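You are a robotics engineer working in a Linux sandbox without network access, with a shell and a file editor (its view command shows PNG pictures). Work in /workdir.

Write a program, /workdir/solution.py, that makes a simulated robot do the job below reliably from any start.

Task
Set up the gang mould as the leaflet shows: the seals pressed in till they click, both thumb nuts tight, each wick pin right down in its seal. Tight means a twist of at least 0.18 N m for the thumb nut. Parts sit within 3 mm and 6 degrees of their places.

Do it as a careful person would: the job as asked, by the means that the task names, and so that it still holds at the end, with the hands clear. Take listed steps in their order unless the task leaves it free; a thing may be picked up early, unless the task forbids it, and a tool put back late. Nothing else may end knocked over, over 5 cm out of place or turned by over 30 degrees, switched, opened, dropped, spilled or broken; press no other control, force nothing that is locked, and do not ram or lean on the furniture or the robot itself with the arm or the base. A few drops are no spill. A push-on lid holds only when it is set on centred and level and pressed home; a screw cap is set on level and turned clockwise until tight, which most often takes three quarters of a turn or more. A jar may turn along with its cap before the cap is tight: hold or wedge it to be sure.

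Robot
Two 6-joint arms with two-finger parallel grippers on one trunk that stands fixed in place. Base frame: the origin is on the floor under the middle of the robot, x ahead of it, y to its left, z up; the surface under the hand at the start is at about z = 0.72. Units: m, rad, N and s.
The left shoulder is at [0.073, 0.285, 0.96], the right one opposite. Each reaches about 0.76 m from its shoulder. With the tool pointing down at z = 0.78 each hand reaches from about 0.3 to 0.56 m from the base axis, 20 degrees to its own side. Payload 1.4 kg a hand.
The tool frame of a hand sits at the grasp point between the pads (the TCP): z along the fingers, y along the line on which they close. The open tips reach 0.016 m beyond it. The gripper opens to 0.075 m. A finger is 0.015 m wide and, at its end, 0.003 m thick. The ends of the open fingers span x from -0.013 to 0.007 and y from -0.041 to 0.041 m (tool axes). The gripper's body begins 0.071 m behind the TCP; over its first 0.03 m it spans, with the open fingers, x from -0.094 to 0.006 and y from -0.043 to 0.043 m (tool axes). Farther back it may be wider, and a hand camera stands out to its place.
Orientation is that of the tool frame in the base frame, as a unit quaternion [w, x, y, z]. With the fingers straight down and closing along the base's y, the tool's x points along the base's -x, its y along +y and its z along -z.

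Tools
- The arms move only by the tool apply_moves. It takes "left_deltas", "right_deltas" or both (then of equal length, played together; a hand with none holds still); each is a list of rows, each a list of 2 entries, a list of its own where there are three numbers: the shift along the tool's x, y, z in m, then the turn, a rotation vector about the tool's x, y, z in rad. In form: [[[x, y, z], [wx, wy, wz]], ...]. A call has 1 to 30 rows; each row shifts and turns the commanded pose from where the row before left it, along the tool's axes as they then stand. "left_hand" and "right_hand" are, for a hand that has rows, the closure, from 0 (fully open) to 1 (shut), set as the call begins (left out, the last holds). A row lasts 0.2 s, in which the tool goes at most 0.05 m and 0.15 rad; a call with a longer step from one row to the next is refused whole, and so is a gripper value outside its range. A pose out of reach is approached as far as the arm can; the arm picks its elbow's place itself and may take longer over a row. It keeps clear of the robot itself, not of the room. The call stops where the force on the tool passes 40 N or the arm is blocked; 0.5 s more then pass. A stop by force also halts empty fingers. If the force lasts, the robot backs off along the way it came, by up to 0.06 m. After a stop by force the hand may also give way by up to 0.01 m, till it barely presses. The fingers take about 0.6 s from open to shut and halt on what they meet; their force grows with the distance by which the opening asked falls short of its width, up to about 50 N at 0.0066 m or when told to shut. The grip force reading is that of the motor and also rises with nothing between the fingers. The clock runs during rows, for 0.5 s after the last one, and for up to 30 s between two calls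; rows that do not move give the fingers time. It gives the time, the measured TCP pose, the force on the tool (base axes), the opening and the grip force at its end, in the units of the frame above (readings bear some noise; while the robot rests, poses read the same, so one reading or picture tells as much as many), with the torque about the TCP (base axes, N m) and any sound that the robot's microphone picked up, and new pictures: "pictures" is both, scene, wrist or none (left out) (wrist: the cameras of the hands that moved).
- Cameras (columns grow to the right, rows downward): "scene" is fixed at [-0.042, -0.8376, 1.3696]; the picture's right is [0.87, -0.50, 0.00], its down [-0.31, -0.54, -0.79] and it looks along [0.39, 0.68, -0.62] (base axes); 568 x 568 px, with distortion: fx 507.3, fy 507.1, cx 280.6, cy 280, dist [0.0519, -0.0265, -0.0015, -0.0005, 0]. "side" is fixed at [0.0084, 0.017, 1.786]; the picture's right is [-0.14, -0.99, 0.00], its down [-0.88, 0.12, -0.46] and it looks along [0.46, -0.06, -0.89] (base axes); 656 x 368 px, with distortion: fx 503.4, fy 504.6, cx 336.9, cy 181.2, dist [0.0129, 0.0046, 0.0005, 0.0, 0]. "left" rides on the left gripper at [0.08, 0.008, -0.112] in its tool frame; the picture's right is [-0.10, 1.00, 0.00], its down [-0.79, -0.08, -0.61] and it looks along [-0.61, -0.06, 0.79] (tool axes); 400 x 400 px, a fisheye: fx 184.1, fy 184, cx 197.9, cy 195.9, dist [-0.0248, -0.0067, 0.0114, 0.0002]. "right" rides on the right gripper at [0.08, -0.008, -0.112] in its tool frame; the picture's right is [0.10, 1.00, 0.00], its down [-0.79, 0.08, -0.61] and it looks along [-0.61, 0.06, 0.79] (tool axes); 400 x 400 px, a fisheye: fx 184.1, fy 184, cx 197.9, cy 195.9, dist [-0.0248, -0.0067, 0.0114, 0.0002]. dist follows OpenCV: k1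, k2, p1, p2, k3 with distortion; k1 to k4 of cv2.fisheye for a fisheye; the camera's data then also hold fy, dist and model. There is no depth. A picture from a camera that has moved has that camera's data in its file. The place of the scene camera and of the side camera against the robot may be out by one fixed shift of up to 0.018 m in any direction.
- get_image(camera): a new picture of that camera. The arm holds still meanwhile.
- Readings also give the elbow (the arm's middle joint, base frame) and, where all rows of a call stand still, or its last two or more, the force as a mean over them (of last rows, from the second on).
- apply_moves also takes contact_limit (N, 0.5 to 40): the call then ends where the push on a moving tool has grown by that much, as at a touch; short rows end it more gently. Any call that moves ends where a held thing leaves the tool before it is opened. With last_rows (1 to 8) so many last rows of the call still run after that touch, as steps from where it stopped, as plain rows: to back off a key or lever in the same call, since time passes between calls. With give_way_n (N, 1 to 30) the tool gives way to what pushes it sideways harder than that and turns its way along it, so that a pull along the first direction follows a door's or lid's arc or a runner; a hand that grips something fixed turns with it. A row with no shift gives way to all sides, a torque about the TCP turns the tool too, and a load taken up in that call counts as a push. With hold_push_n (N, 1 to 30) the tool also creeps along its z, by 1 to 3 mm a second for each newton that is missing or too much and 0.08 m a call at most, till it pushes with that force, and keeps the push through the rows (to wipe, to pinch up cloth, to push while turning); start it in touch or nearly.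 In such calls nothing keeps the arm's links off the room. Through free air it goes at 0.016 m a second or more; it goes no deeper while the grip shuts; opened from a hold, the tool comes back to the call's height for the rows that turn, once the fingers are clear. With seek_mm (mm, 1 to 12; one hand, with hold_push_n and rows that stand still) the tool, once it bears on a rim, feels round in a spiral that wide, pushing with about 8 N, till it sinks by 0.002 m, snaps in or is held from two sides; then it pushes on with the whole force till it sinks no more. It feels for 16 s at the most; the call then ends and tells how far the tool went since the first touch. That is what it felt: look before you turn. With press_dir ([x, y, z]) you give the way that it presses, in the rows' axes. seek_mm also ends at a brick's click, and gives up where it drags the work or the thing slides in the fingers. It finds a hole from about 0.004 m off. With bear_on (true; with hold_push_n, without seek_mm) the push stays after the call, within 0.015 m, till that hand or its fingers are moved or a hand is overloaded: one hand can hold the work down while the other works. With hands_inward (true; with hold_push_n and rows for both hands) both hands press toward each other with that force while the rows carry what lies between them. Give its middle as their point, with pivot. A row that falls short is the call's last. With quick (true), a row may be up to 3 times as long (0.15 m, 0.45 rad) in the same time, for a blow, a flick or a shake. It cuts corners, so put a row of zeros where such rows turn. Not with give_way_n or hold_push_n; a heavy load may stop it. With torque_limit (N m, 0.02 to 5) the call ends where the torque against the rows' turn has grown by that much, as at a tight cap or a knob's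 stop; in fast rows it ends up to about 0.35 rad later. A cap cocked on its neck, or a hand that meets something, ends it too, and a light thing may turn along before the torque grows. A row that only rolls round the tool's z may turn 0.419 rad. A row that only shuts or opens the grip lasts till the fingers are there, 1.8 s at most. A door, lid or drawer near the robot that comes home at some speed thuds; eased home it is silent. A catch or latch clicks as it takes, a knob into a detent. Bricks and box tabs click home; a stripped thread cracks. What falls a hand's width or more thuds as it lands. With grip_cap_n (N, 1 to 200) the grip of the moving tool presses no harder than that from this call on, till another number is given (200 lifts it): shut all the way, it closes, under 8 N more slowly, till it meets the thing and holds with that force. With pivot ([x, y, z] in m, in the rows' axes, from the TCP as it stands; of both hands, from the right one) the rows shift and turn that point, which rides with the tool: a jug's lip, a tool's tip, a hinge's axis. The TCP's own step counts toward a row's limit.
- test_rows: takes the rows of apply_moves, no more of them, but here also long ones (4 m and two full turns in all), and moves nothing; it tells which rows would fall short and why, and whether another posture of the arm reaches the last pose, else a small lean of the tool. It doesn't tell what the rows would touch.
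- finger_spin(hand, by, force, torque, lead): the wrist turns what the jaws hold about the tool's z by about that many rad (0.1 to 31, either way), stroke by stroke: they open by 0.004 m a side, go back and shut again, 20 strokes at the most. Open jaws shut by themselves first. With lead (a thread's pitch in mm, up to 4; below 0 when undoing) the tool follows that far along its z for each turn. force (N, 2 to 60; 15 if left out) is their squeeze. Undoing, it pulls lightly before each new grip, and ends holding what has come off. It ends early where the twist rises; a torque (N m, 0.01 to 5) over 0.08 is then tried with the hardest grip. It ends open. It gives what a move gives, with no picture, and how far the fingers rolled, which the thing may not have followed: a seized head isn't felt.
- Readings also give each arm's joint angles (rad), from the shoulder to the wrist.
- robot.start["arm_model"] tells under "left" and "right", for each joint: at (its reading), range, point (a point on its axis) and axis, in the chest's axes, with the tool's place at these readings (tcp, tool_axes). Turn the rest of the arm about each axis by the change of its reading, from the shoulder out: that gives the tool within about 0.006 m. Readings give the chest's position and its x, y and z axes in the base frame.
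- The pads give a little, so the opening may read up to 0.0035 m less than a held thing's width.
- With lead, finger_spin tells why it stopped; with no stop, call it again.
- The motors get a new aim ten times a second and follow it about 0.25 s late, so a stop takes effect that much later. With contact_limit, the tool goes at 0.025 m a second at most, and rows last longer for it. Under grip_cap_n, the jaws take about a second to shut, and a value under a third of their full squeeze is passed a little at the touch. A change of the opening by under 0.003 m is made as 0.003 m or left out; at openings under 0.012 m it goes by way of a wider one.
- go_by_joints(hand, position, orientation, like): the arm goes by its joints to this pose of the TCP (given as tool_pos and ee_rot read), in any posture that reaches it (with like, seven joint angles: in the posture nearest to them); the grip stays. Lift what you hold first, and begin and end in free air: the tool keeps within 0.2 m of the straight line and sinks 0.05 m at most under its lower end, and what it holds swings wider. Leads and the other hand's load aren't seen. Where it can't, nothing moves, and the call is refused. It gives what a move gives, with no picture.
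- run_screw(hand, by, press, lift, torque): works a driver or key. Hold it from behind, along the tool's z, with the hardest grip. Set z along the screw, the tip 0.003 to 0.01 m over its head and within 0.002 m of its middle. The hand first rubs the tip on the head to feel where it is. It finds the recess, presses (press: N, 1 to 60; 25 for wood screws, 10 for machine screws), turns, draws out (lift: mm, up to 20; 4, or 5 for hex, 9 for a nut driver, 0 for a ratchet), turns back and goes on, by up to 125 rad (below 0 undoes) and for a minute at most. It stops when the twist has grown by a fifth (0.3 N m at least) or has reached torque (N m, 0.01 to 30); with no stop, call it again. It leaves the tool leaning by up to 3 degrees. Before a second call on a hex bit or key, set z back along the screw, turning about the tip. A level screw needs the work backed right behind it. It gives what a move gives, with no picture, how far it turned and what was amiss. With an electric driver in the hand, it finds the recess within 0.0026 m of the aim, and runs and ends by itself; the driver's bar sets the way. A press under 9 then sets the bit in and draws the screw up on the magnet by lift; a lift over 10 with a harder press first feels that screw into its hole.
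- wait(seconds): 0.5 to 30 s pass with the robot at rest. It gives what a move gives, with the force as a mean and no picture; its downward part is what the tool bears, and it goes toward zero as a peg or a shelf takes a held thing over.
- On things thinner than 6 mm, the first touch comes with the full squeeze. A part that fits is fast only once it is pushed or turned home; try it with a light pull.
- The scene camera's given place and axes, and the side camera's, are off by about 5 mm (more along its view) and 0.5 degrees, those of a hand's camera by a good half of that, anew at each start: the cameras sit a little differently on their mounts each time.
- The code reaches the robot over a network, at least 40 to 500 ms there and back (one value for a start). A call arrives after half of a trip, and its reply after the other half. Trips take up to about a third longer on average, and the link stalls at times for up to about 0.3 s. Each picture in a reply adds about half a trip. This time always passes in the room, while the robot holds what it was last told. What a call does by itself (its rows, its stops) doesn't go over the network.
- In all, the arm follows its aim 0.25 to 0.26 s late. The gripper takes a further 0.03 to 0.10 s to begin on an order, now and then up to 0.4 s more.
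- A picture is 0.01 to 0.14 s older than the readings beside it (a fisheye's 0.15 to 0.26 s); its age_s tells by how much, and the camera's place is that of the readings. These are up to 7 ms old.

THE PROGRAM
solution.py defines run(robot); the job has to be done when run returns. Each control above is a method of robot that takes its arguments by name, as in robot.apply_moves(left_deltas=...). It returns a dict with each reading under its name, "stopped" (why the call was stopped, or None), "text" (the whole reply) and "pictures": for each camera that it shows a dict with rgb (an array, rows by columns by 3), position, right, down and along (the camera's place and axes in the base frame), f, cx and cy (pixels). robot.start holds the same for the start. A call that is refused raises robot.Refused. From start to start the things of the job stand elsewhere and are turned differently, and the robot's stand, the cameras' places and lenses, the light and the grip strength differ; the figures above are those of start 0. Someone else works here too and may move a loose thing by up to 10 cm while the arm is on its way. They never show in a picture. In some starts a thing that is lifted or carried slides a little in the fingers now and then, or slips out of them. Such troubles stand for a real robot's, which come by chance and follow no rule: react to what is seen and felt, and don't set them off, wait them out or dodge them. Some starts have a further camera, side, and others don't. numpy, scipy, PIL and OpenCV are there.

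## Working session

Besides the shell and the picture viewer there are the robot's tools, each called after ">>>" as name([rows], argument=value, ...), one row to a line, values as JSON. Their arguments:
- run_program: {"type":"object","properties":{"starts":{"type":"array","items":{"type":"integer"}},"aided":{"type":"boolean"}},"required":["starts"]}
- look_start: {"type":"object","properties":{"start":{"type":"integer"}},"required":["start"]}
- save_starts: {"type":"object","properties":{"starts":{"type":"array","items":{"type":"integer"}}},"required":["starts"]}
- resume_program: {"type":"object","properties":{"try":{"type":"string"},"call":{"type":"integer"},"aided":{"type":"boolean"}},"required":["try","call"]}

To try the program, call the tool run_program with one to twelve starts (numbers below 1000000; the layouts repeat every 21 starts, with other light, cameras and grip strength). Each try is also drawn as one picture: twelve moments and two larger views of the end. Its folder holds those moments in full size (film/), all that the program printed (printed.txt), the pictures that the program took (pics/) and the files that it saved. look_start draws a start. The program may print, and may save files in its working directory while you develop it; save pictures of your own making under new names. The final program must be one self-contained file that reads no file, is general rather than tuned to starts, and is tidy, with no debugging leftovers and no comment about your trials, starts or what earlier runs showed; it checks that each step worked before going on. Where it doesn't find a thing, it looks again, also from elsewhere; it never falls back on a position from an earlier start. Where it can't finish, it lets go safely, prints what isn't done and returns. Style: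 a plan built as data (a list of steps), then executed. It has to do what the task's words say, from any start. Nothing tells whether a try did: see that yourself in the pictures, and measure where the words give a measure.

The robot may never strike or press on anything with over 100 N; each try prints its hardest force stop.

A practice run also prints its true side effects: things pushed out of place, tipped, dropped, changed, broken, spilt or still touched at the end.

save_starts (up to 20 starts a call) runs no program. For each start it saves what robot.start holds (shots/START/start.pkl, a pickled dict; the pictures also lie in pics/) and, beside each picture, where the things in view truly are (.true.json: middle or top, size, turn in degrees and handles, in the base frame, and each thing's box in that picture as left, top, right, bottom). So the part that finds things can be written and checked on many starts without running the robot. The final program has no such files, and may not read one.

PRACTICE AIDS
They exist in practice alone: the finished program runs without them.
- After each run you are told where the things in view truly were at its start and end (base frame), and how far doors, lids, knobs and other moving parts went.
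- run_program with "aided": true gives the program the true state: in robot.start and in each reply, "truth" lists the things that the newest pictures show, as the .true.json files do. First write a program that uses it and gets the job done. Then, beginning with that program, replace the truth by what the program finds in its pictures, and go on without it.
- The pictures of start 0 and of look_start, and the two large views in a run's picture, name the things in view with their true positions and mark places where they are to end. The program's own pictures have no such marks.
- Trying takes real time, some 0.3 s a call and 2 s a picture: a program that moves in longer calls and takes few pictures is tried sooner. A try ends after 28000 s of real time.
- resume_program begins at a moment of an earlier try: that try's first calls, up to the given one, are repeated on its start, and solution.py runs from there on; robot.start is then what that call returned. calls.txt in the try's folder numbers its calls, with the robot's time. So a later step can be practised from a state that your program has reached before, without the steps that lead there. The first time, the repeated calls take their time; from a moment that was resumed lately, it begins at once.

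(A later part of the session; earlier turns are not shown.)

```bash
cd /workdir && cat s/i_steps.py s/j_plan.py
```

```text
# ---------------------------------------------------------------- the steps of the job

NUT_GAP = NUTS.width + 0.012
TIGHT = 0.25  # twist beyond the wrist's own friction
ASTRAY = shift(MM * np.array(list(product((-6, 0, 6), (-6, 0, 6), (0, 7, 14)))))
GAUGE_SPOTS = 2 * [[-0.12, -0.02, 0.05], [-0.15, -0.06, 0.06], [-0.11, -0.1, 0.045]]  # seen from the rack
PIN_NUDGES = shift(MM * np.array([[[0, 0, 0], [3, 0, 0], [-3, 0, 0]], [[0, 0, 0], [0, 3, 0], [0, -3, 0]],
                                  [[0, 0, 0], [5, 0, 0], [-5, 0, 0]]]))


class Job(Handler):
    """Seats each kind of part in its own way, and checks that it sits."""

    def lower(self, arm, goal, heights):
        """Works the held part down its seat, stop by stop."""
        for height in heights:
            tool = shift(height * Z) @ goal @ inv(arm.hold)
            arm.slide(tool, 0.03)
            for push in (2.0, 3.0, 4.0):
                arm.wiggle(arm.joints_for(tool), place_of(arm.hold), push, 0.5 * push)
                if self.is_down(arm, goal, height + 0.003):
                    break
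            else:
                raise Trouble(f"the {arm.part.kind.name} sticks on its way down")

    def sits(self, arm, part, proud=0.0):
        """Looks whether a part that was let go is in its seat, or at most `proud` above it."""
        kind, halfway = part.kind, shift(proud / 2 * Z)
        frame = part.seat @ shift(kind.spot[1] * Z)
        for look in range(3):
            if look:
                arm.setbacks.append(arm.tool())
                arm = self.face(part)
            view = self.look(arm)
            match = best_fit(view, [(kind.shape, part.seat @ halfway)], spread(0.002, 0.002 + proud / 3, 0.03, 1e-5),
                             frame @ halfway, self.others(part), ASTRAY)
            pose, offset = match.pose @ shift(-kind.spot[1] * Z), place_of(match.pose - frame)
            note('  seen', kind.name, match.count, f2([match.support, spot_share(view, pose, *kind.spot)]), mm(six_of(inv(frame) @ match.pose)))  #D
            if match.support > (0.4 if spot_share(view, pose, *kind.spot) > 0.15 else 0.7):
                part.pose = pose
                offset, ray = offset - np.clip(offset[2], 0, proud) * Z, place_of(frame) - view.eye
                offset -= 0.6 * ray * (offset @ ray) / (ray @ ray)  # the distance from the camera is the least certain
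                return norm(offset) < 0.0045 and (part.clicked or kind is not SEALS)
        self.dropped.add(kind.name)
        self.parts.remove(part)
        raise Trouble(f"the {kind.name} is not at its place")

    def face(self, part):
        """Brings a camera close to the seat of a part; returns its arm."""
        kind, seating = part.kind, self.seating(part.kind, part.seat, part)
        arm = min(self.arms, key=lambda arm: seating[arm].min())
        k, j = np.unravel_index(seating[arm].argmin(), seating[arm].shape)
        self.park(self.other(arm))
        arm.open_to(kind.width + 0.012)
        self.travel(arm, part.seat @ turn(2, kind.yaws[j]) @ inv(kind.holds[k]) @ shift(-BACK_OFF * Z))
        return arm

    def put(self, kind, y, insert, proud=0.0):
        """Sees to it that a part of this kind sits in its seat, and returns it. `insert` takes it in, in the hand."""
        seat = self.seat(kind, y)
        part = self.brought_to(seat)
        if part and part.seated:
            return part
        for arm in self.arms:
            if arm.part and arm.part is not part:
                self.put_back(arm)
        if not part or part in [arm.part for arm in self.arms] or not self.sits(self.face(part), part, proud):
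            arm, goal = self.fetch(kind, seat)
            part = arm.part
            part.seat = seat
            insert(arm, goal)
            self.let_go(arm)
            if not self.sits(arm, part, proud):
                raise Trouble(f"the {kind.name} does not sit right")
        part.pose, part.seated = seat, True
        return part

    def press_seal(self, y):
        """Presses a seal into its pocket, harder and harder till it clicks."""
        def clicks(arm):
            q = arm.q
            for force in (18, 22, 26, 30, 33):
                arm.press(q, place_of(arm.hold), force)
                self.is_down(arm, arm.part.seat, 0)  #D
                if arm.part.clicked:
                    return True
            arm.glide([q])
            return False

        def insert(arm, goal):
            for _ in self.entries(arm, shift(SEALS.entry * Z) @ goal, 0.0016):
                if clicks(arm):
                    return
                arm.open_to(SEALS.width + 0.008)  # lets a seal that is askew in the fingers lie flat
                arm.send([STILL] * 3)
                if not self.take_hold(arm, SEALS, goal @ inv(arm.hold)):
                    raise Trouble("the fingers missed the seal")
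                if clicks(arm):
                    return

        self.put(SEALS, y, insert)

    def stand_tube(self, y):
        """Stands a tube on its seal, with the collar up."""
        def insert(arm, goal):
            self.enter(arm, shift(TUBES.entry * Z) @ goal, 0.0045)
            self.lower(arm, goal, [0])

        self.put(TUBES, y, insert)

    def lay_plate(self):
        """Checks that all tubes stand, and lowers the plate over them and over the studs."""
        def insert(arm, goal):
            self.travel(arm, shift(0.55 * place_of(self.rest - goal) * [1, 1, 0] + 0.06 * Z) @ goal @ inv(arm.hold))
            self.measure_hold(arm)
            self.enter(arm, shift(PLATES.entry * Z) @ goal, 0.0045)
            self.lower(arm, goal, [0.02, 0.01, 0])

        for y in POCKETS:
            self.stand_tube(y)
        self.put(PLATES, 0, insert)

    def fasten_nut(self, y):
        """Drops a nut onto its stud, screws it tight and looks whether it bears on the plate."""
        def insert(arm, goal):
            self.enter(arm, shift(NUTS.entry * Z) @ goal, 0.0045)
            self.lower(arm, goal, [0.015, 0.007])

        nut = self.put(NUTS, y, insert, proud=0.008)
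        nut.seated = False
        if not self.sits(self.tighten(nut), nut):
            raise Trouble("the nut is not down on the plate")
        nut.pose, nut.seated = nut.seat, True

    def widest_stroke(self, nut):
        """The arm that can best turn a nut, and its tool's poses over one clockwise stroke."""
        holds, options = grips(0.0145), []
        for arm in self.arms:
            costs = self.rate(arm, holds, nut.pose @ turn(2, YAWS), 0.004, NUT_GAP, self.obstacles(nut))
            for span in range(3, 15):
                worst = np.lib.stride_tricks.sliding_window_view(costs, span + 1, axis=1).max(-1)
                k, first = np.unravel_index(worst.argmin(), worst.shape)
                yaws = np.linspace(YAWS[first + span], YAWS[first], 4 * int(span / 1.7) + 5)
                options.append((worst[k, first] + 8 / span, arm, nut.pose @ turn(2, yaws) @ inv(holds[k])))
        cost, arm, tools = min(options, key=lambda option: option[0])
        note('stroke', arm.side, f2(cost), len(tools), f2(np.arccos(-tools[0, 2, 2]) / DEG))  #D
        if cost == np.inf:
            raise Trouble("no hand can turn the nut")
        return arm, tools

    def twist(self, arm, q, wait, **options):
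        """One stroke with the fingers shut, and the way back with them open; returns the readings at its end."""
        arm.closure = 1.0
        with suppress(Trouble):
            arm.play(np.vstack([q[:1]] * wait + [arm.pressing(q[1:], TIP, -Z)]), **options)
        reading, reached = arm.reading, norm(q - arm.aim).argmin()
        note('   twist', options, len(q), reading[arm.side + "_moment"][2], reached, mm(arm.opening))  #D
        arm.open_to(NUT_GAP)
        arm.play([arm.aim] * (3 if reading["stopped"] else 1) + list(q[reached::-1]), quick=True)
        return reading

    def holds_out(self, arm, q, force):
        """Whether the nut stops a slow stroke with the twist that it needs."""
        arm.grip(force)
        arm.send([STILL] * 2)
        return "torque grew" in (self.twist(arm, q, 0, torque_limit=TIGHT)["stopped"] or "")

    def tighten(self, nut):
        """Runs a nut down its stud with quick strokes till it stops two firm ones; returns the arm that did it."""
        arm, tools = self.widest_stroke(nut)
        self.park(self.other(arm))
        arm.open_to(NUT_GAP)
        self.travel(arm, tools[0] @ shift(-BACK_OFF * Z))
        for _ in range(2):
            self.look(arm)
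            arm.slide(tools[0])
        q, moments, force = arm.joints_for(tools), [], 30
        for number in range(1, 1400 // len(q)):
            reading = self.twist(arm, q[::4], 3, grip_cap_n=15, quick=True)
            if reading[arm.side + "_gripper_width"] < NUTS.width / 2 and not reading["stopped"]:
                raise Trouble("the fingers miss the nut")
            moments.append(reading[arm.side + "_moment"][2])
            if reading["stopped"] or moments[-1] > np.median(moments) + 0.06 or number % 9 == 0:
                if self.holds_out(arm, q[:13], force) and self.holds_out(arm, q[:13], force):
                    arm.slide(arm.tool() @ shift(-BACK_OFF * Z))
                    return arm
                force += 3
        raise Trouble("the nut does not go tight")

    def set_cap(self, y):
        """Sets a cap on its tube, and returns it."""
        def insert(arm, goal):
            self.enter(arm, shift(CAPS.entry * Z) @ goal, 0.004)
            self.lower(arm, goal, [0])

        try:
            return self.put(CAPS, y, insert)
        except OutOfReach:
            behind = [cap for cap in self.loose(CAPS) if cap.kind is CAPS and (inv(self.rack) @ cap.pose)[0, 3] > 0]
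            if not behind:
                raise
            self.drag_out(behind[0])
            return self.put(CAPS, y, insert)

    def gauge_pin(self, arm):
        """Holds the pin over bare table, in front of the rack if it can, to see where its point is."""
        yaw = yaw_of(arm.tool() @ arm.hold)
        for spot in [*carry(self.rack, GAUGE_SPOTS), *(carry(spot, 0.05 * Z) for spot in self.free_spots())]:
            poses = standing(*spot, YAWS)
            costs = self.rate(arm, arm.hold[None], poses, 0, PINS.width, self.obstacles(arm.part))[0]
            if costs.min() < np.inf:
                self.travel(arm, poses[(costs + 0.3 * abs(YAWS - yaw)).argmin()] @ inv(arm.hold))
                if self.measure_hold(arm, with_point=True):
                    return
        raise Trouble("the pin's point is not seen")

    def thread(self, arm, mouth, cap=None):
        """Gets the held pin's point into a hole. The hub of a cap is measured anew from close by."""
        for nudges in PIN_NUDGES:
            self.gauge_pin(arm)
            view = self.hover(arm, mouth)
            if cap:
                self.locate(cap, view)
                mouth = standing(*carry(cap.pose, HUB_TOP * Z), yaw_of(mouth))
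            for aim in mouth @ nudges:
                self.peck(arm, aim, 0.012)
                if self.is_down(arm, aim, -0.008, 0.006):
                    return
                arm.wiggle(arm.joints_for(shift(-0.006 * Z) @ aim @ inv(arm.hold)), TIP, 2.0, 0.9)
                if self.is_down(arm, aim, -0.008, 0.0085):
                    return
                if self.offset(arm, aim)[2] < -0.008:  # it has slid off to one side
                    break
            arm.come_down(shift(2 * HOVER * Z) @ mouth @ inv(arm.hold))
        raise Trouble("the pin's point does not go into its hole")

    def push_pin(self, y):
        """Threads a pin through its cap and presses it right down into the seal."""
        def insert(arm, goal):
            self.thread(arm, shift(PINS.entry * Z) @ goal, cap)
            arm.go_on_down(shift(0.003 * Z) @ goal @ inv(arm.hold), 0.05)
            if not self.is_down(arm, goal, 0.017, 0.0065):
                raise Trouble("the pin's point is beside the hole of its seal")
            q = arm.joints_for(goal @ inv(arm.hold))
            for force in (8, 12, 16):
                arm.press(q, TIP, force)
                if self.is_down(arm, goal, 0.001, 0.01) and force > 8:
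                    return
            if not self.is_down(arm, goal, 0.004, 0.012):
                raise Trouble("the pin does not go down into its seal")

        cap = self.set_cap(y)
        self.put(PINS, y, insert)

    def drag_out(self, cap):
        """Gets a cap from behind the pins: hooks it with one of them, drags it round the rack and puts the pin back."""
        x, y, _ = carry(inv(self.rack), place_of(cap.pose))
        corners = np.array([[x, y, 0], [min(x, 0.055), min(y, -0.14), 0], [-0.045, min(y, -0.15), 0]])
        legs = [np.linspace(a, b, 5)[:-1] for a, b in zip(corners, corners[1:])]
        way = carry(self.rack, np.vstack([*legs, corners[-1]]))
        poses = standing(way[:, :1], way[:, 1:2], TABLE + 0.007, YAWS).reshape(-1, 4, 4)
        arm, options = self.arms[1], []
        for pin in self.loose(PINS):
            taking = self.taking(arm, PINS, pin.pose, self.obstacles(pin))
            dragging = self.rate(arm, PINS.holds, poses, 0.027, PINS.width, self.obstacles(pin))
            dragging = dragging.reshape(-1, len(way), len(YAWS)).max(1)
            total = taking.min(1) + dragging.min(1)
            k = total.argmin()
            options.append((total[k], pin, PINS.holds[k], YAWS[taking[k].argmin()], YAWS[dragging[k].argmin()]))
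        cost, pin, hold, taking_yaw, dragging_yaw = min(options, key=lambda option: option[0])
        note('drag', f2([cost, np.arccos(-hold[2, 2]) / DEG, taking_yaw / DEG, dragging_yaw / DEG]), mm(place_of(pin.pose)), mm(corners))  #D
        if cost == np.inf:
            raise Trouble("a cap is out of reach")
        self.pick(arm, pin, hold, taking_yaw)
        self.thread(arm, standing(*carry(cap.pose, HUB_TOP * Z), dragging_yaw), cap)
        for corner in carry(self.rack, corners[1:]):
            arm.slide(standing(*corner[:2], TABLE + 0.007, dragging_yaw) @ inv(arm.hold), 0.05)
        cap.pose = standing(*place_of(arm.tool() @ arm.hold)[:2])
        arm.slide(shift(0.03 * Z) @ arm.tool())
        self.put_back(arm)

    def put_back(self, arm):
        """Returns the held part to where it was taken from, or else puts it down in a free place."""
        part = arm.part
        part.seat = None
        if tilt_of(part.home) > 0.3:
            part.kind = FALLEN.get(part.kind, part.kind)
        try:
            if part.kind is PINS:
                self.thread(arm, shift(0.037 * Z) @ part.home)
                arm.go_on_down(part.home @ inv(arm.hold), 0.04)
                self.is_down(arm, part.home, 0)  #D
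                self.let_go(arm)
                part.pose = standing(*place_of(part.home))
            else:
                self.set_down(arm, part.home)
                part.doubtful |= part.kind in TWO_FACED
        except Trouble:
            if not arm.holding:
                raise
            self.set_aside(arm)

    def note_fall(self, part, pose):
        """A part has left the hand at that pose: it is lost, and the loose ones below it have to be checked again."""
        part.pose = pose
        self.dropped.add(part.kind.name)
        loosest = TUBES if self.loose(PLATES) or part.kind.shape is PLATE else CAPS
        for other in self.parts:
            if other.kind is loosest and part.kind.shape.distance(carry(inv(pose), place_of(other.pose))) < 0.17:
                other.seated = False
        self.lose(part)

    def recover(self, afresh):
        """After a trouble: lifts what is still held clear, or puts it back to begin afresh, and frees empty hands."""
        for arm in self.arms:
            part = arm.part
            arm.glide([arm.q])
            if abs(arm.aim - posture(arm, *PARK)).max() > 0.1:
                arm.setbacks.append(arm.tool())
            if arm.holding and not part.clicked:
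                with suppress(Trouble):
                    self.lift(arm)
                if afresh or part.seat is None:
                    self.put_back(arm)
            elif abs(arm.aim - posture(arm, *PARK)).max() > 0.1:
                if part:
                    self.note_fall(part, arm.tool() @ arm.hold)
                arm.part, arm.weight = None, 0.0
                arm.open_to(arm.opening + 0.01)
                arm.send([STILL] * 2)
                with suppress(Trouble):
                    arm.slide(arm.tool() @ shift(-BACK_OFF * Z))
        if self.rack is not None and any(map(self.missing, KINDS)):
            self.look_again()


# ---------------------------------------------------------------- the plan


@dataclass
class Step:
    text: str
    action: callable
    arguments: tuple = ()


def for_each(text, action, places):
    return [Step(text.format(number), action, (y,)) for number, y in enumerate(places, 1)]


PLAN = [
    Step("find the mould and its parts", Job.survey),
    Step("bring out the parts that stand behind the mould", Job.bring_out),
    *for_each("press seal {} in till it clicks", Job.press_seal, POCKETS),
    *for_each("stand tube {} on its seal", Job.stand_tube, POCKETS),
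    Step("lay the clamp plate over the tubes", Job.lay_plate),
    *for_each("screw thumb nut {} tight", Job.fasten_nut, POSTS),
    *for_each("set cap {} on its tube", Job.set_cap, POCKETS[::-1]),
    *for_each("push wick pin {} down into its seal", Job.push_pin, POCKETS[::-1]),
]
ATTEMPTS = 10
FAULTS = (Trouble, ValueError)  # the second comes of a measurement that makes no sense


def perform(job, step):
    """Does a step; after a trouble it recovers and tries again."""
    for attempt in range(ATTEMPTS):
        try:
            if attempt:
                job.recover(afresh=attempt % 2 == 0)
            return step.action(job, *step.arguments)
        except FAULTS as trouble:
            note(traceback.format_exc()) if not isinstance(trouble, Trouble) else None  #D
            print(f"Could not yet {step.text}: {trouble}.")
            note('TROUBLE', job.robot.n, step.text, trouble)  #D
    raise Trouble(f"could not {step.text}")


def run(robot):
    job, todo = Job(robot), list(PLAN)
    old = resumed(robot)  #D
    if old: job, todo = old, PLAN[old.__dict__.get('done', 2 + sum(p.seated for p in old.parts)):]; job.__class__ = Job  #D
    try:
        while todo:
            perform(job, todo[0])
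            todo.pop(0)
            job.done = len(PLAN) - len(todo); checkpoint(job, PLAN[job.done - 1].action.__name__)  #D
        print("The mould is set up.")
    except Trouble as trouble:
        print(f"Stopping: {trouble}. Not done: {'; '.join(step.text for step in todo)}.")
        with suppress(*FAULTS):
            job.recover(afresh=True)
    for arm in job.arms:
        with suppress(*FAULTS):
            job.park(arm)
```

```bash
cd /workdir && cat s/h_handling.py
```

```text
# ---------------------------------------------------------------- taking and placing

HOVER = 0.006
SLIDES = [(down * MM, sideways * MM, tilt)  # ways in which a part may have moved between the fingers
          for tilt, sideways, down in product((0, -0.1, 0.1), (0, -4, 4), (0, 4, 8, -4))]
NUDGES = [MM * max(k - 1, 0) ** 0.5 * 0.7 * np.array([np.cos(2.4 * k), np.sin(2.4 * k), 0]) for k in range(16)]


@dataclass
class Move:
    """One way to carry a part: by which arm, in which hold, turned how at the start, and to which pose."""
    cost: float
    arm: Arm
    part: Part
    hold: np.ndarray
    yaw: float
    goal: np.ndarray
    final: bool


class Handler(Bench):
    """Takes parts up and brings them to their places."""

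    def taking(self, arm, kind, pose, things):
        """The cost of taking a standing part up, or of setting it down, for each hold and turn."""
        return self.rate(arm, kind.holds, pose @ turn(2, kind.yaws), kind.exit, kind.width + 0.016, things)

    def best_move(self, parts, goals):
        """The best way to bring one of the parts to one of the goals: (pose, costs by arm, further cost, final)."""
        kind, moves = parts[0].kind, []
        for arm, part in product(self.arms, parts):
            first = self.taking(arm, kind, part.pose, self.obstacles(part))
            for pose, costs, further, final in goals:
                total = first.min(1) + costs[arm].min(1)
                k = total.argmin()
                moves.append(Move(total[k] + further, arm, part, kind.holds[k], kind.yaws[first[k].argmin()],
                                  pose @ turn(2, kind.yaws[costs[arm][k].argmin()]), final))
        return min(moves, key=lambda move: move.cost)

    def stopovers(self, kind, seating):
        """Goals on the table from which a hand can bring a part on to its seat."""
        goals = []
        for spot in self.free_spots():
            costs = {arm: self.taking(arm, kind, spot, self.obstacles() + [(MOULD, self.base)]) for arm in self.arms}
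            onward = min((costs[arm].min(1) + seating[arm].min(1)).min() for arm in self.arms)
            goals.append((spot, costs, onward + 0.5, False))
        return goals

    def layings(self, part, tilts, holds=None):
        """Goals at which a fallen part touches the table at one of those tilts (degrees), the first being the best.

        It costs more to lay it so that it could roll toward the table's edge.
        """
        kind, things, goals = part.kind, self.obstacles(part), []
        kind = kind if holds is None else replace(kind, holds=holds)
        for spot, tilt in product(self.free_spots(part)[:3], tilts):
            for yaw in YAWS[::3] if tilt % 180 else [0]:
                pose = spot @ turn(2, yaw) @ kind.shape.lying(tilt * DEG)
                if clearance(shift(0.015 * Z) @ pose, load_balls(kind.shape, np.eye(4)), things) > 0.012:
                    costs = {arm: self.taking(arm, kind, pose, things) for arm in self.arms}
                    rolling = (60 < tilt < 120) * abs(pose[1, 2]) * np.exp((self.edge - spot[0, 3]) / 0.08)
                    goals.append((pose, costs, 3 * abs(tilt - tilts[0]) * DEG + 5 * rolling, False))
        return goals

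    def best_turn(self, part, seat):
        """The best move that stands a fallen part up, or lays it so that the next can. A pin goes on to its seat."""
        kind, side = part.kind, part.kind.rests[0]
        if kind.leeway:
            goals = self.layings(part, (0, kind.leeway / 2, kind.leeway))
        else:
            awkward = np.where((ALL_PITCHES < 0) | (ALL_PITCHES > PITCHES[-1]), np.inf, 0)[:, None]
            goals = [(seat, {arm: costs + awkward for arm, costs in self.seating(kind, seat, part).items()}, 0, True)]
        for tilts in [(side, side + 7), (180,)] if kind.leeway else [(side,)]:
            onward = {arm: np.min([costs[arm].min(1) + further for _, costs, further, _ in goals], 0)
                      for arm in self.arms}
            for pose, costs, further, _ in self.layings(part, tilts):
                later = min((costs[arm].min(1) + onward[arm]).min() for arm in self.arms)
                goals.append((pose, costs, further + 1 + later, False))
        return self.best_move([part], goals)

    def best_return(self, plate):
        """The best move that takes a stray plate to its rest, if need be with one edge ahead."""
        goals = []
        for tilt in np.arange(-2, 3) * 16 * DEG:
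            pose = self.rest @ shift(0.028 * abs(np.sin(tilt)) * Z) @ turn(1, tilt)
            costs = {arm: self.taking(arm, plate.kind, pose, self.obstacles(plate)) for arm in self.arms}
            goals.append((pose, costs, 3 * abs(tilt), False))
        return self.best_move([plate], goals)

    def seating(self, kind, seat, part=None):
        """For each arm, the cost of seating a part for each hold and turn."""
        return {arm: self.rate(arm, kind.holds, seat @ turn(2, kind.yaws), kind.entry + 4 * HOVER, kind.width + 0.008,
                               self.obstacles(part)) for arm in self.arms}

    def choose(self, kind, seat):
        """The best move that brings a part of this kind to the seat, or nearer to that. A fallen part comes first."""
        for part in self.loose(kind):
            if part.doubtful:
                self.inspect(part)
        astray = self.brought_to(seat)
        parts = [astray] if astray else self.loose(kind)
        if not parts:
            raise Trouble(f"no {kind.name} is in sight")
        upright = [part for part in parts if part.kind is kind]
        for part in parts:
            if part not in upright:
                move = self.best_return(part) if kind is PLATES else self.best_turn(part, seat)
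                if move.cost < np.inf:
                    return move
        if upright:
            seating = self.seating(kind, seat, astray)
            goals = [(seat, seating, 0, True)]
            move = self.best_move(upright, goals)
            if move.cost > 2.2 and not kind.foot and not astray:
                move = self.best_move(upright, goals + self.stopovers(kind, seating))
            if move.cost < np.inf:
                return move
        raise OutOfReach(f"no hand can bring a {kind.name} to its place")

    def bring_out(self):
        """Moves the parts that the growing mould would hide from the hands to free places."""
        def cost(part, things):
            return min(self.taking(arm, part.kind, part.pose, things).min() for arm in self.arms)

        lasting = self.fixtures() + [pin.body for pin in self.loose(PINS)]
        for part in self.loose(TUBES) + self.loose(NUTS) + self.loose(CAPS):
            later = cost(part, lasting + [(MOULD, self.base)])
            if later > 1.2 and later > cost(part, lasting) + 0.4:
                seating = self.seating(part.kind, self.seat(part.kind, 0))
                move = self.best_move([part], self.stopovers(part.kind, seating))
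                note('out', part.kind.name, f2([later, move.cost]), mm(place_of(part.pose)), mm(place_of(move.goal)))  #D
                if move.cost < np.inf:
                    self.pick(move.arm, part, move.hold, move.yaw)
                    self.set_down(move.arm, move.goal)

    def free_spots(self, but=None):
        """A few places on the table, within both hands' reach, with nothing near them."""
        cells = np.array(list(product(np.arange(0.28, 0.47, 0.015), np.arange(-0.3, 0.3, 0.015), [TABLE])))
        gaps = np.min([shape.distance(carry(inv(pose), cells + 0.01 * Z)) for shape, pose in self.obstacles(but)], 0)
        scores = np.minimum(gaps, 0.07) - 0.1 * abs(cells[:, 1]) - 0.1 * abs(cells[:, 0] - 0.36)
        scores[(gaps < 0.04) | (cells[:, 0] < self.edge + 0.035)] = -1
        spots = []
        while len(spots) < 5 and scores.max() > -1:
            spots.append(cells[scores.argmax()])
            scores[norm(cells - spots[-1]) < 0.06] = -1
        return [shift(spot) for spot in spots]

    def others(self, part):
        return [(RACK, self.rack)] * (part.kind is not PINS) + [other.body for other in self.parts if other is not part]

    def locate(self, part, view, least=0.42):
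        """Measures a part in a close view, in which at least that share of its edges has to show."""
        lying = part.kind in UPRIGHT
        if lying:
            match = fit_tumbled([view.keyed(part.kind.key)], *part.body, self.others(part))
        else:
            rise = 0.0012 if part.kind is PINS or part.seated else 0.003
            match = self.match([view], part.kind, part.pose, rise, (6, 4, 3, 2, 1.5, 1), self.others(part))
        note('   locate', part.kind.name, match.count, f2(match.support), mm(place_of(match.pose) - place_of(part.pose)))  #D
        if match.support < least * (0.6 if lying else 1):
            self.lose(part)
            raise Trouble(f"the {part.kind.name} is not where it was")
        part.pose = match.pose

    def close_views(self, part, count):
        """Slanting views of a part from close by and from different sides; none if no hand gets near it."""
        holds = shift(0.035 * Z) @ grips(0.01, pitches=np.arange(0, 51, 10) * DEG)
        poses = standing(*part.middle, YAWS)
        costs = {arm: self.rate(arm, holds, poses, 0.02, FULL_OPENING, self.obstacles()) for arm in self.arms}
        arm = min(self.arms, key=lambda arm: costs[arm].min())
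        for _ in range(count if costs[arm].min() < np.inf else 0):
            self.park(self.other(arm))
            k, j = np.unravel_index(costs[arm].argmin(), costs[arm].shape)
            costs[arm] += 3 * np.exp(-((YAWS - YAWS[j]) / 0.7) ** 2)
            arm.open_to(FULL_OPENING)
            self.travel(arm, poses[j] @ inv(holds[k]))
            yield self.look(arm)

    def inspect(self, part):
        """Finds out which way up a part lies. Of two ways that look alike, that nearer to the expected one counts."""
        lying = FALLEN.get(part.kind, part.kind)
        expected, views = part.middle[:2], list(self.close_views(part, 3))
        part.doubtful = False
        if not views:
            part.kind, part.pose = UPRIGHT[lying], standing(*expected, self.floor(expected))
            return
        scores = self.lying_spots(views, lying) * np.exp(-(norm(GRID - expected) / 0.07) ** 2)
        for other in self.parts:
            scores[norm(GRID - other.middle[:2]) < 0.022 * (other is not part and other.kind.name == lying.name)] = 0
        xy = (best_spots(scores, 1, 0.15) + [expected])[0]
        ways = ways_of_lying(views, lying, np.r_[xy, self.floor(xy)], self.others(part))
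        likely = 0.04 * part.pose[:3, 2] + 0.1 * Z * (lying.name not in self.dropped)
        agreement, pose = max(ways, key=lambda way: way[0] + way[1][:3, 2] @ likely)
        note('inspect', len(LOG) - 1, lying.name, mm(expected), mm(xy), [f2([a, tilt_of(p) / DEG]) for a, p in ways[:4]], f2(agreement))  #D
        part.kind, part.pose = lying, pose
        if agreement < 0.5:
            self.mirages.append(expected)
            self.lose(part)
            raise Trouble(f"the {lying.name} is not where it seemed to be")
        if tilt_of(pose) < 0.3:
            part.kind, part.pose = UPRIGHT[lying], standing(*place_of(pose))

    def lose(self, part):
        """Forgets where a part is. One that was lost at its seat will be looked for there first."""
        if part.seat is None or norm(place_of(part.pose - part.seat)[:2]) > 0.04:
            self.parts.remove(part)
        else:
            part.pose, part.seated = part.seat, False

    def measure_hold(self, arm, with_point=False):
        """Measures how the part lies between the fingers; returns the view.

        A pin's lean shows only with its point over bare table; None is returned till it is known well.
        """
        view, part = self.look(arm), arm.part
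        frame, up = arm.tool() @ shift(TIP), arm.hold[:3, 2]
        slack = np.diag(np.square([0.0015, 0.0005, 0.0015, 0.008, 0.025, 0.008]))
        if part.kind is PINS:
            slack = np.diag(np.square([0.0004, 0.0005, 0.0004, 0.008, 1e-4, 0.008]))
            slack[:3, :3] += np.outer(up, up) * 0.002 ** 2
        slides = rigid([[*(sideways * np.cross(Y, up) - down * up), 0, tilt, 0]
                        for down, sideways, tilt in (SLIDES[:4] if part.kind is PINS else SLIDES)])
        bodies = [(part.kind.shape, arm.tool() @ np.diag([1, share, 1, 1]) @ arm.hold) for share in part.kind.squashes]
        match = best_fit(view, bodies, slack, frame, self.others(part), slides)
        note('   hold', match.count, f2(match.support), mm(six_of(inv(frame) @ match.pose)), mm(arm.opening), 'tip', mm(carry(inv(arm.hold), TIP)))  #D
        if match.support < 0.3 and part.kind is not PINS:
            raise Trouble(f"the {part.kind.name} is not seen in the hand")
        match.covariance[4, 4] += 0.05 ** 2
        correction = pull_to_rod_end(view, match, match.pose @ shift(-TIP) @ arm.hold) if with_point else 0
        if correction < np.inf:
            arm.hold = shift(TIP) @ inv(frame) @ match.pose @ shift(-TIP) @ arm.hold
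            part.pose = arm.tool() @ arm.hold
        return view if correction < 0.008 else None

    def take_hold(self, arm, kind, tool):
        """Shuts the fingers on a part; tells whether they have it by the right width.

        A seal is first held lightly, so that the finger tips can slide down onto its flange.
        """
        for rise in (0, 0.003):
            arm.settle(shift(rise * Z) @ tool)
            arm.grip(4 if kind is SEALS else kind.squeeze)
            note('   gripped', mm(arm.opening), arm.reading[arm.side + '_grasp_force'])  #D
            if arm.opening < kind.width + 0.0015:
                break
            arm.open_to(kind.width + 0.016)
            arm.send([STILL] * 2)
        if not -0.006 < arm.opening - kind.width < 0.0015:
            return False
        if kind is SEALS:
            arm.press(arm.q, TIP, 10)
            arm.grip(kind.squeeze)
            arm.glide([arm.q])
        return True

    def lift(self, arm):
        """Takes the held part straight up from where it waited, or out of its seat."""
        part, rise = arm.part, arm.part.kind.exit
        if part.seat is not None:
            rise = part.seat[2, 3] + part.kind.entry + 2 * HOVER - (arm.tool() @ arm.hold)[2, 3]
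        arm.slide(shift(max(rise, 0) * Z) @ arm.tool())

    def pick(self, arm, part, hold, yaw):
        """Takes a part up."""
        kind = part.kind

        def grasp():
            return part.pose @ turn(2, yaw) @ inv(hold)

        self.park(self.other(arm))
        arm.open_to(kind.width + (0.02 if part.seat is None else 0.012))
        self.travel(arm, grasp() @ shift(-BACK_OFF * Z))
        for least in (0.42, 0.3):
            self.locate(part, self.look(arm), least)
            arm.slide(grasp())
        if not self.take_hold(arm, kind, grasp()):
            self.lose(part)
            raise Trouble(f"the fingers missed the {kind.name}")
        arm.part, arm.hold = part, hold @ shift(six_of(inv(arm.tool() @ hold) @ part.pose @ turn(2, yaw))[:3])
        arm.hold[1, 3], arm.weight = hold[1, 3], kind.weight
        part.clicked = False
        if part.seat is None:
            taken_from = part.home if kind is PINS and part.home is not None else part.pose
            part.home = shift(place_of(taken_from - part.pose)) @ part.pose @ turn(2, yaw)
        self.lift(arm)
        if kind not in UPRIGHT:
            self.measure_hold(arm)

    def hover(self, arm, mouth):
        """Brings the held part over the mouth of its seat, and takes a picture there."""
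        self.travel(arm, shift(4 * HOVER * Z) @ mouth @ inv(arm.hold))
        arm.trails = []
        arm.come_down(shift(2 * HOVER * Z) @ mouth @ inv(arm.hold))
        return self.measure_hold(arm)

    def offset(self, arm, pose):
        """Where the held part's foot is, seen from a place."""
        return place_of(arm.tool() @ arm.hold - pose)

    def peck(self, arm, mouth, depth):
        """Comes down over a mouth till the held part is true to it, then goes that far below it."""
        for _ in range(4):
            arm.come_down(shift(HOVER * Z) @ mouth @ inv(arm.hold))
            miss = self.offset(arm, shift(HOVER * Z) @ mouth)
            note('   over', mm(miss), mm(six_of(inv(mouth) @ arm.tool() @ arm.hold)[3:]))  #D
            if norm(miss * [1, 1, 0.3]) < 0.0013:
                break
        if miss[2] > 0.006:
            raise Trouble(f"something is in the way of the {arm.part.kind.name}")
        arm.go_on_down(shift(-depth * Z) @ mouth @ inv(arm.hold))

    def is_down(self, arm, pose, height, aside=0.009):
        """Whether the held part's foot is below that height over a place, and not beside it."""
        offset = self.offset(arm, pose)
        note('   at', mm(offset), mm((arm.tool() @ arm.hold)[:2, 2]), arm.reading[arm.side + '_wrist_force'], mm(arm.opening), 'need', mm(height))  #D
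        return offset[2] < height and norm(offset[:2]) < aside

    def entries(self, arm, mouth, bite):
        """Tries the held part on its seat's mouth, ever farther from the middle; yields when it sinks that deep."""
        self.hover(arm, mouth)
        brim = 0.0  # how much higher than expected the part has stood on the mouth
        for number, nudge in enumerate(NUDGES, 1):
            self.peck(arm, shift(nudge) @ mouth, 0.004)
            sunk = shift(nudge + (self.offset(arm, mouth)[2] - 0.002) * Z) @ mouth
            arm.wiggle(arm.joints_for(sunk @ inv(arm.hold)), place_of(arm.hold), 2.2, 1.2)
            brim = np.clip(self.offset(arm, mouth)[2] - 0.0003, brim, 0.0015)
            entered = self.is_down(arm, mouth, brim - bite)
            if entered:
                yield
                arm.glide([arm.q])
            if entered or number % 3 == 0:
                arm.come_down(shift(2 * HOVER * Z) @ mouth @ inv(arm.hold))
                self.measure_hold(arm)
        raise Trouble(f"the {arm.part.kind.name} does not go into its place")

    def enter(self, arm, mouth, bite):
        next(self.entries(arm, mouth, bite))

    def let_go(self, arm):
        """Opens the fingers as wide as the things nearby allow, and backs the hand off."""
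        part, arm.weight = arm.part, 0.0
        arm.glide([arm.q])
        part.pose = arm.tool() @ arm.hold
        way = arm.tool() @ shift(np.linspace(0, -BACK_OFF, 5)[:, None] * Z)
        margins, things = np.arange(0.02, 0.004, -0.003), self.obstacles(part)
        gaps = [clearance(way, finger_balls(part.kind.width + margin), things).min() for margin in margins]
        margin = margins[(np.minimum(gaps, margins / 2) + 0.1 * margins).argmax()]
        note('   let go', mm(margin), mm(gaps))  #D
        if part.kind in UPRIGHT:  # it comes to rest between the fingers before it can roll away
            arm.open_to(part.kind.width + 0.004)
            arm.send([STILL] * 10)
        arm.open_to(part.kind.width + margin)
        arm.part = None
        arm.send([STILL] * 2)
        arm.slide(way[-1])

    def set_down(self, arm, goal):
        """Puts the held part down on the table or on its rest."""
        part = arm.part
        self.travel(arm, shift(0.012 * Z) @ goal @ inv(arm.hold))
        if part.kind not in UPRIGHT:
            with suppress(Trouble):
                self.measure_hold(arm)
        arm.slide(goal @ inv(arm.hold), 0.04)
        arm.press(arm.joints_for(goal @ inv(arm.hold)), place_of(arm.hold), 1.5 + arm.weight)
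        self.let_go(arm)
        x, y, _ = place_of(part.pose)
        if part.kind.shape is PLATE:
            if norm(place_of(goal - self.rest)[:2]) < 0.015:
                part.kind, part.pose = PLATES, standing(x, y, PLATE_REST, yaw_of(self.rest))
        elif part.kind not in UPRIGHT or part.kind is FALLEN[TUBES] and tilt_of(goal) < 0.3:
            part.kind, part.pose = UPRIGHT.get(part.kind, part.kind), standing(x, y, goal[2, 3])
        part.doubtful = part.kind in UPRIGHT

    def set_aside(self, arm):
        """Puts the held part down in a free place, in any way that it can lie there."""
        part, options = arm.part, [(np.inf, None)]
        kind = part.kind = FALLEN.get(part.kind, part.kind)
        tilts = [tilt for tilt in (0, kind.rests[0], 180) if tilt in kind.rests]
        for pose, costs, further, _ in self.layings(part, tilts, arm.hold[None]) if kind in UPRIGHT else ():
            options.append((costs[arm].min() + further, pose @ turn(2, kind.yaws[costs[arm].argmin()])))
        _, goal = min(options, key=lambda option: option[0])
        if goal is None:
            raise Trouble(f"there is no place to put the {kind.name} down")
        self.set_down(arm, goal)

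    def fetch(self, kind, seat):
        """Gets a part of this kind into a hand that can seat it; returns that arm and the pose to give the part."""
        for arm in self.arms:
            if arm.part:
                poses, things = seat @ turn(2, kind.yaws), self.obstacles(arm.part)
                costs = self.rate(arm, arm.hold[None], poses, kind.entry + HOVER, kind.width + 0.005, things)
                return arm, poses[costs.argmin()]
        for _ in range(6):
            move = self.choose(kind, seat)
            note('move', kind.name, move.arm.side, f2([move.cost, np.arccos(-move.hold[2, 2]) / DEG, move.yaw / DEG, yaw_of(move.goal) / DEG]), mm(place_of(move.part.pose)), move.final or (mm(place_of(move.goal)), f2([tilt_of(move.part.pose) / DEG, tilt_of(move.goal) / DEG])))  #D
            self.pick(move.arm, move.part, move.hold, move.yaw)
            if move.final:
                move.part.kind = kind
                return move.arm, move.goal
            self.set_down(move.arm, move.goal)
        raise Trouble(f"no hand can bring a {kind.name} to its place")
```

```bash
cd /workdir && cat s/d_arm.py s/f_paths.py
```

```text
# ---------------------------------------------------------------- one arm

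STILL = [[0, 0, 0], [0, 0, 0]]
FULL_OPENING = 0.075
# The balls (x, y, z, radius) that the robot's own guard keeps off its trunk.
GUARDED = MM * np.array([[x, s * y, z, radius] for s in (-1, 1) for x, y, z, radius in (
    (99, 11, -127, 22), (-8, 45, -46, 37), (-59, 29, -226, 38),
    (-77, 55, -58, 29), (-5, 31, 3, 33), (-16, 0, -161, 46))])
SLACK = np.array([0.008, 0.014, 0.014, 0.012, -0.01, 0.01])  # more than a joint's aim can move before the joint follows
SHAKE = 0.012 * (-0.7) ** np.arange(6)[:, None] * np.array([1, 1, -1, 1, 1, 1])
ERROR_MEAN = np.array([0] * 6 + [0.026, 0, 0.09] + [0, 0, -0.003] + [0, 0, -0.003, 0, 0, 0])
ERROR_SPREAD = np.array([0.06, 0.02, 0.02] + [0.06] * 3 + [0.015, 0.015, 0.04] + [0.03, 0.03, 0.005]
                        + [0.001, 0.001, 0.002] + [0.005] * 3)


class Arm:
    """Moves one arm, and keeps a model of where its hand truly is for given readings.

    `errors` holds the joints' offsets (6), their sag under the hand's weight (3), a shift of the whole
    arm (3) and of the hand on its wrist (6).
    """

    def __init__(self, robot, side):
        self.robot, self.side = robot, side
        self.reading = robot.start
        self.aim = self.command = self.q
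        self.closure = 0.0
        self.mount = CAMERA_MOUNT[side]
        self.errors = ERROR_MEAN
        self.sightings = []
        self.nearby = np.eye(4)
        self.part = self.hold = None
        self.weight = 0.0
        self.trails = []
        self.setbacks = []  # tool poses at which something went wrong

    @property
    def q(self):
        w, x, y, z = self.reading[self.side + "_ee_rot"]
        T = shift(self.reading[self.side + "_tool_pos"])
        T[:3, :3] = Rotation.from_quat([x, y, z, w]).as_matrix()
        return inverse(self.side, T)

    @property
    def opening(self):
        return self.reading[self.side + "_gripper_width"]

    @property
    def holding(self):
        return self.part is not None and abs(self.opening - self.part.kind.width) < 0.006

    def joint_errors(self, q, errors):
        weight = -levers(self.side, q, carry(forward(self.side, q), [-0.044, 0, -0.12]))[..., 2, :]
        return errors[:6] + weight * np.r_[0, errors[6:9], 0, 0]

    def modelled_tool(self, q, errors):
        return shift(errors[9:12]) @ forward(self.side, q + self.joint_errors(q, errors)) @ rigid(errors[12:])

    def tool(self, q=None):
        """The true pose of the tool."""
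        return self.nearby @ self.modelled_tool(self.q if q is None else q, self.errors)

    def camera(self, q=None):
        return self.tool(q) @ self.mount

    def joints_for(self, tool):
        """The readings at which the tool truly has these poses."""
        q = inverse(self.side, inv(self.nearby @ shift(self.errors[9:12])) @ tool @ inv(rigid(self.errors[12:])))
        return q - self.joint_errors(q, self.errors)

    def room(self, q):
        """How far a posture is from the joints' limits and from the robot's trunk; negative if impossible."""
        room = np.array(joint_room(q))
        able = room > -0.1
        centres = carry(forward(self.side, q[able]), GUARDED[:, :3])
        room[able] = np.minimum(room[able], 8 * (TRUNK.distance(centres) - GUARDED[:, 3] - 0.003).min(-1))
        return room

    def calibrate_mount(self, views):
        """Finds the camera's place on the hand from the outline of the fingers."""
        for view in views:
            view.pose = self.mount
        match = fit(views, [(finger_shape(views[0].opening), np.eye(4))], spread(0.003, 0.003, 0.005, 0.005),
                    (8, 6, 4, 3, 2, 1.5, 1, 1), frame=self.mount)
        self.mount = self.mount @ inv(match.pose) @ self.mount
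        for view in views:
            view.pose = self.camera(view.q)
            view.mask_hand(self.mount)

    def calibrate(self):
        """Fits `errors` to the camera poses that were measured in pictures."""
        q, measured, noise = (np.array(column) for column in zip(*self.sightings))
        play = np.diag(np.square([0.002, 0.0015, 0.0015, 0.003, 0.002, 0.002]))
        for _ in range(5):
            back = inv(self.modelled_tool(q, self.errors) @ self.mount)
            misfit = six_of(back @ measured)
            slope = np.stack([six_of(back @ self.modelled_tool(q, self.errors + 1e-5 * step) @ self.mount) / 1e-5
                              for step in np.eye(18)], -1)
            weight = inv(2 * noise + slope[..., :6] @ play @ np.swapaxes(slope[..., :6], 1, 2))
            size = np.einsum("ni,nij,nj->n", misfit, weight, misfit)
            weight /= (1 + size / max(12, 2 * np.median(size)))[:, None, None] ** 2
            pull = np.swapaxes(slope, 1, 2) @ weight
            self.errors = self.errors + np.linalg.solve(
                (pull @ slope).sum(0) + np.diag(ERROR_SPREAD ** -2),
                np.einsum("nij,nj->i", pull, misfit) - (self.errors - ERROR_MEAN) / ERROR_SPREAD ** 2)

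    def call(self, control, **arguments):
        try:
            self.reading = control(**arguments)
        except self.robot.Refused as refusal:
            raise Trouble(f"the {self.side} arm refused: {refusal}") from None
        if self.part and "heard: snap" in self.reading["text"]:
            self.part.clicked = True
        return self.reading

    def send(self, rows, **options):
        options.update({self.side + "_deltas": rows, self.side + "_hand": self.closure})
        return self.call(self.robot.apply_moves, **options)

    def steps(self, path):
        """The shifts and turns of the tool from each posture of a path to the next."""
        poses = forward(self.side, path)
        return six_of(inv(poses[:-1]) @ poses[1:])

    def play(self, aims, rest=0, **options):
        """Gives the motors one aim per row, raised by what the load would pull it down."""
        if np.isnan(aims).any():
            raise Trouble(f"the {self.side} hand cannot reach")
        commands = self.pressing(np.vstack([aims] + [aims[-1]] * rest), TIP, self.weight * Z)
        stops = np.vstack([self.command, commands])
        steps = self.steps(stops) / (3 if options.get("quick") else 1)
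        counts = np.maximum(norm(steps[:, :3]) / 0.048, norm(steps[:, 3:]) / 0.145).astype(int) + 1
        stops = np.vstack([stops[0]] + [np.linspace(a, b, n + 1)[1:] for a, b, n in zip(stops, stops[1:], counts)])
        rows = self.steps(stops).reshape(-1, 2, 3).tolist()
        for first in range(0, len(rows), 30):
            reply = self.send(rows[first:first + 30], **options)
            halted = reply["stopped"] or next((key for key in reply if "as far as" in key), None)
            if halted:
                self.aim = self.command = self.q
                raise Trouble(f"the {self.side} arm stopped: {halted}")
        self.aim, self.command = np.array(aims[-1]), commands[-1]

    def glide(self, path, speed=0.2, rest=0):
        """Follows a path of joint angles from the present aim, with a soft start and stop."""
        path = np.vstack([self.aim, path])
        if np.isnan(path).any():
            raise Trouble(f"the {self.side} hand cannot reach")
        steps = self.steps(path)
        rows = np.r_[0, np.cumsum(np.maximum(norm(steps[:, :3]), 0.33 * norm(steps[:, 3:])) / (0.2 * speed) + 1e-9)]
        count = int(np.ceil(rows[-1])) + (2 if rows[-1] > 2 else 0)
        pace = np.minimum(np.minimum(np.arange(1, count + 1), np.arange(count, 0, -1)), 3)
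        marks = np.cumsum(pace) / pace.sum() * rows[-1]
        self.play(np.stack([np.interp(marks, rows, joint) for joint in path.T], 1), rest)

    def anchor(self, q):
        """Goes to these joints by an absolute command, after which the aim is known exactly."""
        T = forward(self.side, q)
        x, y, z, w = Rotation.from_matrix(T[:3, :3]).as_quat().tolist()
        self.call(self.robot.go_by_joints, hand=self.side, position=place_of(T).tolist(), orientation=[w, x, y, z])
        self.aim = self.command = np.array(q)

    def slide(self, tool, speed=0.08):
        """Takes the tool on a straight line to a true pose."""
        path = self.joints_for(line(self.tool(), tool))
        if self.room(path).min() < min(-0.07, self.room(self.q) - 0.02):
            raise Trouble(f"the {self.side} hand cannot reach")
        self.glide(path + np.linspace(1, 0, len(path) + 1)[1:, None] * (self.aim - self.q), speed)

    def settle(self, tool, tolerance=1.3 * MM):
        """Shakes the friction out of the joints till the finger tips rest where that pose puts them."""
        goal, trails = self.joints_for(tool), []
        while len(trails) < 4 and norm((carry(self.tool(), TIP) - carry(tool, TIP)) * [1, 1, 0.7]) > tolerance:
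            aim = goal + np.sum(trails, 0) / (len(trails) + 1)
            with suppress(Trouble):
                self.play(np.vstack([aim + SHAKE, aim]))
            trails.append(aim - self.q)
        note('   settle', len(trails), mm(carry(self.tool(), TIP) - carry(tool, TIP)))  #D

    @property
    def trail(self):
        """How far the joints have lately stayed behind their aim on the way down."""
        return np.mean(self.trails[-5:], 0) if self.trails else np.zeros(6)

    def come_down(self, tool, rise=0.014):
        """Rises and comes down to a true pose with all joints sliding, so that they trail alike each time."""
        goal = self.joints_for(tool)
        above = self.joints_for(shift(rise * Z) @ tool) - goal
        sense = np.where([0, 1, 1, 1, 0, 0], np.sign(above), np.sign(SLACK))
        start = sense * np.maximum(abs(above), abs(SLACK))
        self.play(goal + self.trail + np.vstack([above, np.outer([1, 0.65, 0.35, 0.12, 0], start)]))
        self.trails.append(self.aim - self.q)

    def go_on_down(self, tool, speed=0.015):
        """Carries on straight down from where `come_down` ended."""
        self.glide(self.joints_for(line(self.tool(self.aim - self.trail), tool)) + self.trail, speed)

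    def pressing(self, q, point, force):
        """The aim at which the arm, held at joints q, presses with that force at a point of the tool."""
        lever = levers(self.side, q, carry(forward(self.side, q), point))[..., :3, :]
        return q + (np.asarray(force)[..., None] * lever).sum(-2) / JOINT_STIFFNESS

    def press(self, q, point, force):
        """Presses down with that force, as straight as the soft joints allow."""
        lever = levers(self.side, q, carry(forward(self.side, q), point))[:3]
        stiffest = np.linalg.solve(lever / JOINT_STIFFNESS @ lever.T, Z)
        for share in np.linspace(0, 1, 6):
            aim = self.pressing(q, point, -force * (share * stiffest / stiffest[2] + (1 - share) * Z))
            lag = six_of(inv(forward(self.side, q)) @ forward(self.side, aim))
            if norm(lag[:3]) < 0.088 and norm(lag[3:]) < 0.22:
                break
        note('   press', force, f2(share), mm(norm(lag[:3])), mm(norm(lag[3:])), f2(stiffest / stiffest[2]))  #D
        self.glide([aim], 0.1)

    def wiggle(self, q, point, down, sideways):
        """Presses down lightly while a sideways push goes round and round and the wrist turns to and fro."""
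        rows = np.arange(14)
        swell = np.sin(np.linspace(0.3, np.pi, len(rows)))
        push, angles = sideways * swell, rows * 2 * np.pi / 5
        aims = self.pressing(q, point, np.c_[push * np.cos(angles), push * np.sin(angles), 0 * push - down])
        aims[:, 5] += 0.022 * swell * np.sin(rows * 2 * np.pi / 3.5)
        self.play(aims)

    def grip(self, force):
        self.closure = 1.0
        self.send([STILL] * 3, grip_cap_n=force)

    def open_to(self, opening):
        self.closure = float(np.clip(1 - opening / FULL_OPENING, 0, 1))

    def snap(self):
        picture = self.send([STILL], pictures="wrist")["pictures"][self.side]
        return View(picture, self.side, self.q, self.opening)


# ---------------------------------------------------------------- keeping clear of things


def load_balls(shape, in_hand):
    """Balls that fill a held thing, in the tool's frame."""
    balls = []
    for _, y, hx, hy, radius, z0, z1 in shape.solids:
        size = min(max(radius, hx), max((z1 - z0) / 2, 0.004))
        ring = [(np.cos(a), np.sin(a)) for a in np.arange(8) * np.pi / 4] if radius > size else [(0, 0)]
        spots = [(u * (radius - size), y + v * (radius - size)) for u, v in ring] if radius else \
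            product((size - hx, hx - size), np.linspace(size - hy, hy - size, 20))
        heights = np.linspace(z0 + size, z1 - size, int((z1 - z0) / max(size, 0.01) + 0.7) or 1)
        balls += [[*carry(in_hand, [*spot, z]), size] for spot in spots for z in heights]
    return np.array(balls)


def clearance(tools, balls, things):
    """The least gap between balls that ride on each tool pose and the table or the (shape, pose) pairs."""
    centres = carry(np.nan_to_num(tools), balls[:, :3])
    gaps = np.minimum((centres[..., 2] - TABLE - balls[:, 3]).min(-1) + 0.004, 0.05)
    for shape, pose in things:
        local = carry(inv(pose), centres)
        reach = abs(shape.solids[:, :2]) + shape.solids[:, 2:4] + shape.solids[:, 4:5]
        near = (abs(local[..., :2]) < reach.max(0) + balls[:, 3:] + 0.05).all(-1)
        gap = np.full(near.shape, 0.05)
        gap[near] = shape.distance(local[near])
        gaps = np.minimum(gaps, np.where(near, gap - balls[:, 3], 0.05).min(-1))
    return gaps


def line(start, end, count=12):
    """Tool poses on the straight way between two poses."""
    part = np.linspace(0, 1, count + 1)[1:, None]
    poses = start @ rigid(part * six_of(inv(start) @ end) * [0, 0, 0, 1, 1, 1])
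    poses[:, :3, 3] = place_of(start) + part * (place_of(end) - place_of(start))
    return poses


def find_way(arm, goal, balls, things):
    """Joint angles of a short way from the arm's aim to the goal that keeps clear of the things.

    Ways grow out from both ends, first upward and then at random, till two of them can be joined.
    """
    def gaps(path):
        return clearance(arm.tool(path), balls, things)

    def length(path):
        travel = norm(np.diff(place_of(forward(arm.side, path)), axis=0)).sum()
        return travel + 0.15 * abs(np.diff(path, axis=0)).max(1).sum()

    def leg(a, b):
        return np.linspace(a, b, int(length(np.array([a, b])) / 0.008) + 2)

    def clear(path, care):
        poses = forward(arm.side, path)
        near_ends = [0.7 * max(gap, 0.0) - 0.002 * (gap < 0.002) + 0.25 * care * norm(place_of(poses - pose))
                     for gap, pose in zip(end_gaps, end_poses)]
        return (arm.room(path).min() >= least_room
                and (gaps(path) >= np.minimum(np.minimum(*near_ends), 0.015 * care) + min(end_gaps.min(), 0)).all())

    def upward(q):
        pose = forward(arm.side, q)
        inward = (SHOULDER[arm.side] - place_of(pose)) * [1, 1, 0]
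        for up, back in list(product((0, 0.025, 0.05, 0.08, 0.12, 0.17), (0, 0.1, 0.25, 0.4)))[1:]:
            stop = inverse(arm.side, shift(up * Z + back * inward) @ pose)
            if not arm.room(stop) > 0.02:
                stop = inverse(arm.side, shift(back * inward) @ pose) - [0, 2 * up, 0, 0, 0, 0]
            yield stop

    def random_stop(q):
        six = dice.normal(size=6) * [1, 1, 1, 4, 4, 4] * dice.uniform(0.01, 0.05)
        return inverse(arm.side, shift(0.01 * Z) @ forward(arm.side, q) @ rigid(six))

    ends = np.array([arm.aim, goal])
    end_poses, end_gaps, least_room = forward(arm.side, ends), gaps(ends), min(0.01, arm.room(ends).min()) - 1e-6
    if clear(leg(*ends), 1):
        return leg(*ends)
    dice, trees = np.random.default_rng(0), [[end[None]] for end in ends]
    for stage, care in enumerate(np.r_[np.linspace(1, 0.35, 5), [0.35] * 5]):
        for tree in trees:
            ways = [tree[int(len(tree) * dice.random() ** 2)] for _ in range(40)]
            stops = [(way, random_stop(way[-1])) for way in ways] if stage else product(tree[:1], upward(tree[0][-1]))
            tree += [np.vstack([way, leg(way[-1], stop)]) for way, stop in stops
                     if arm.room(stop) > 0.01 and clear(leg(way[-1], stop), care)]
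            tips = np.array([way[-1] for way in tree])
            tree[:] = [tree[i] for i in np.argsort(-gaps(tips) - 0.2 * arm.tool(tips)[:, 2, 3])]
        pairs = product(*[tree[:10] if stage else tree for tree in trees])
        for first, last in sorted(pairs, key=lambda pair: length(np.vstack([pair[0], pair[1][::-1]]))):
            middle = leg(first[-1], last[-1])
            if clear(middle[::4], care) and clear(middle, care):
                note('way', stage) if stage else None  #D
                return np.vstack([first, middle, last[::-1]])
    raise Trouble(f"there is no free way for the {arm.side} hand")
```

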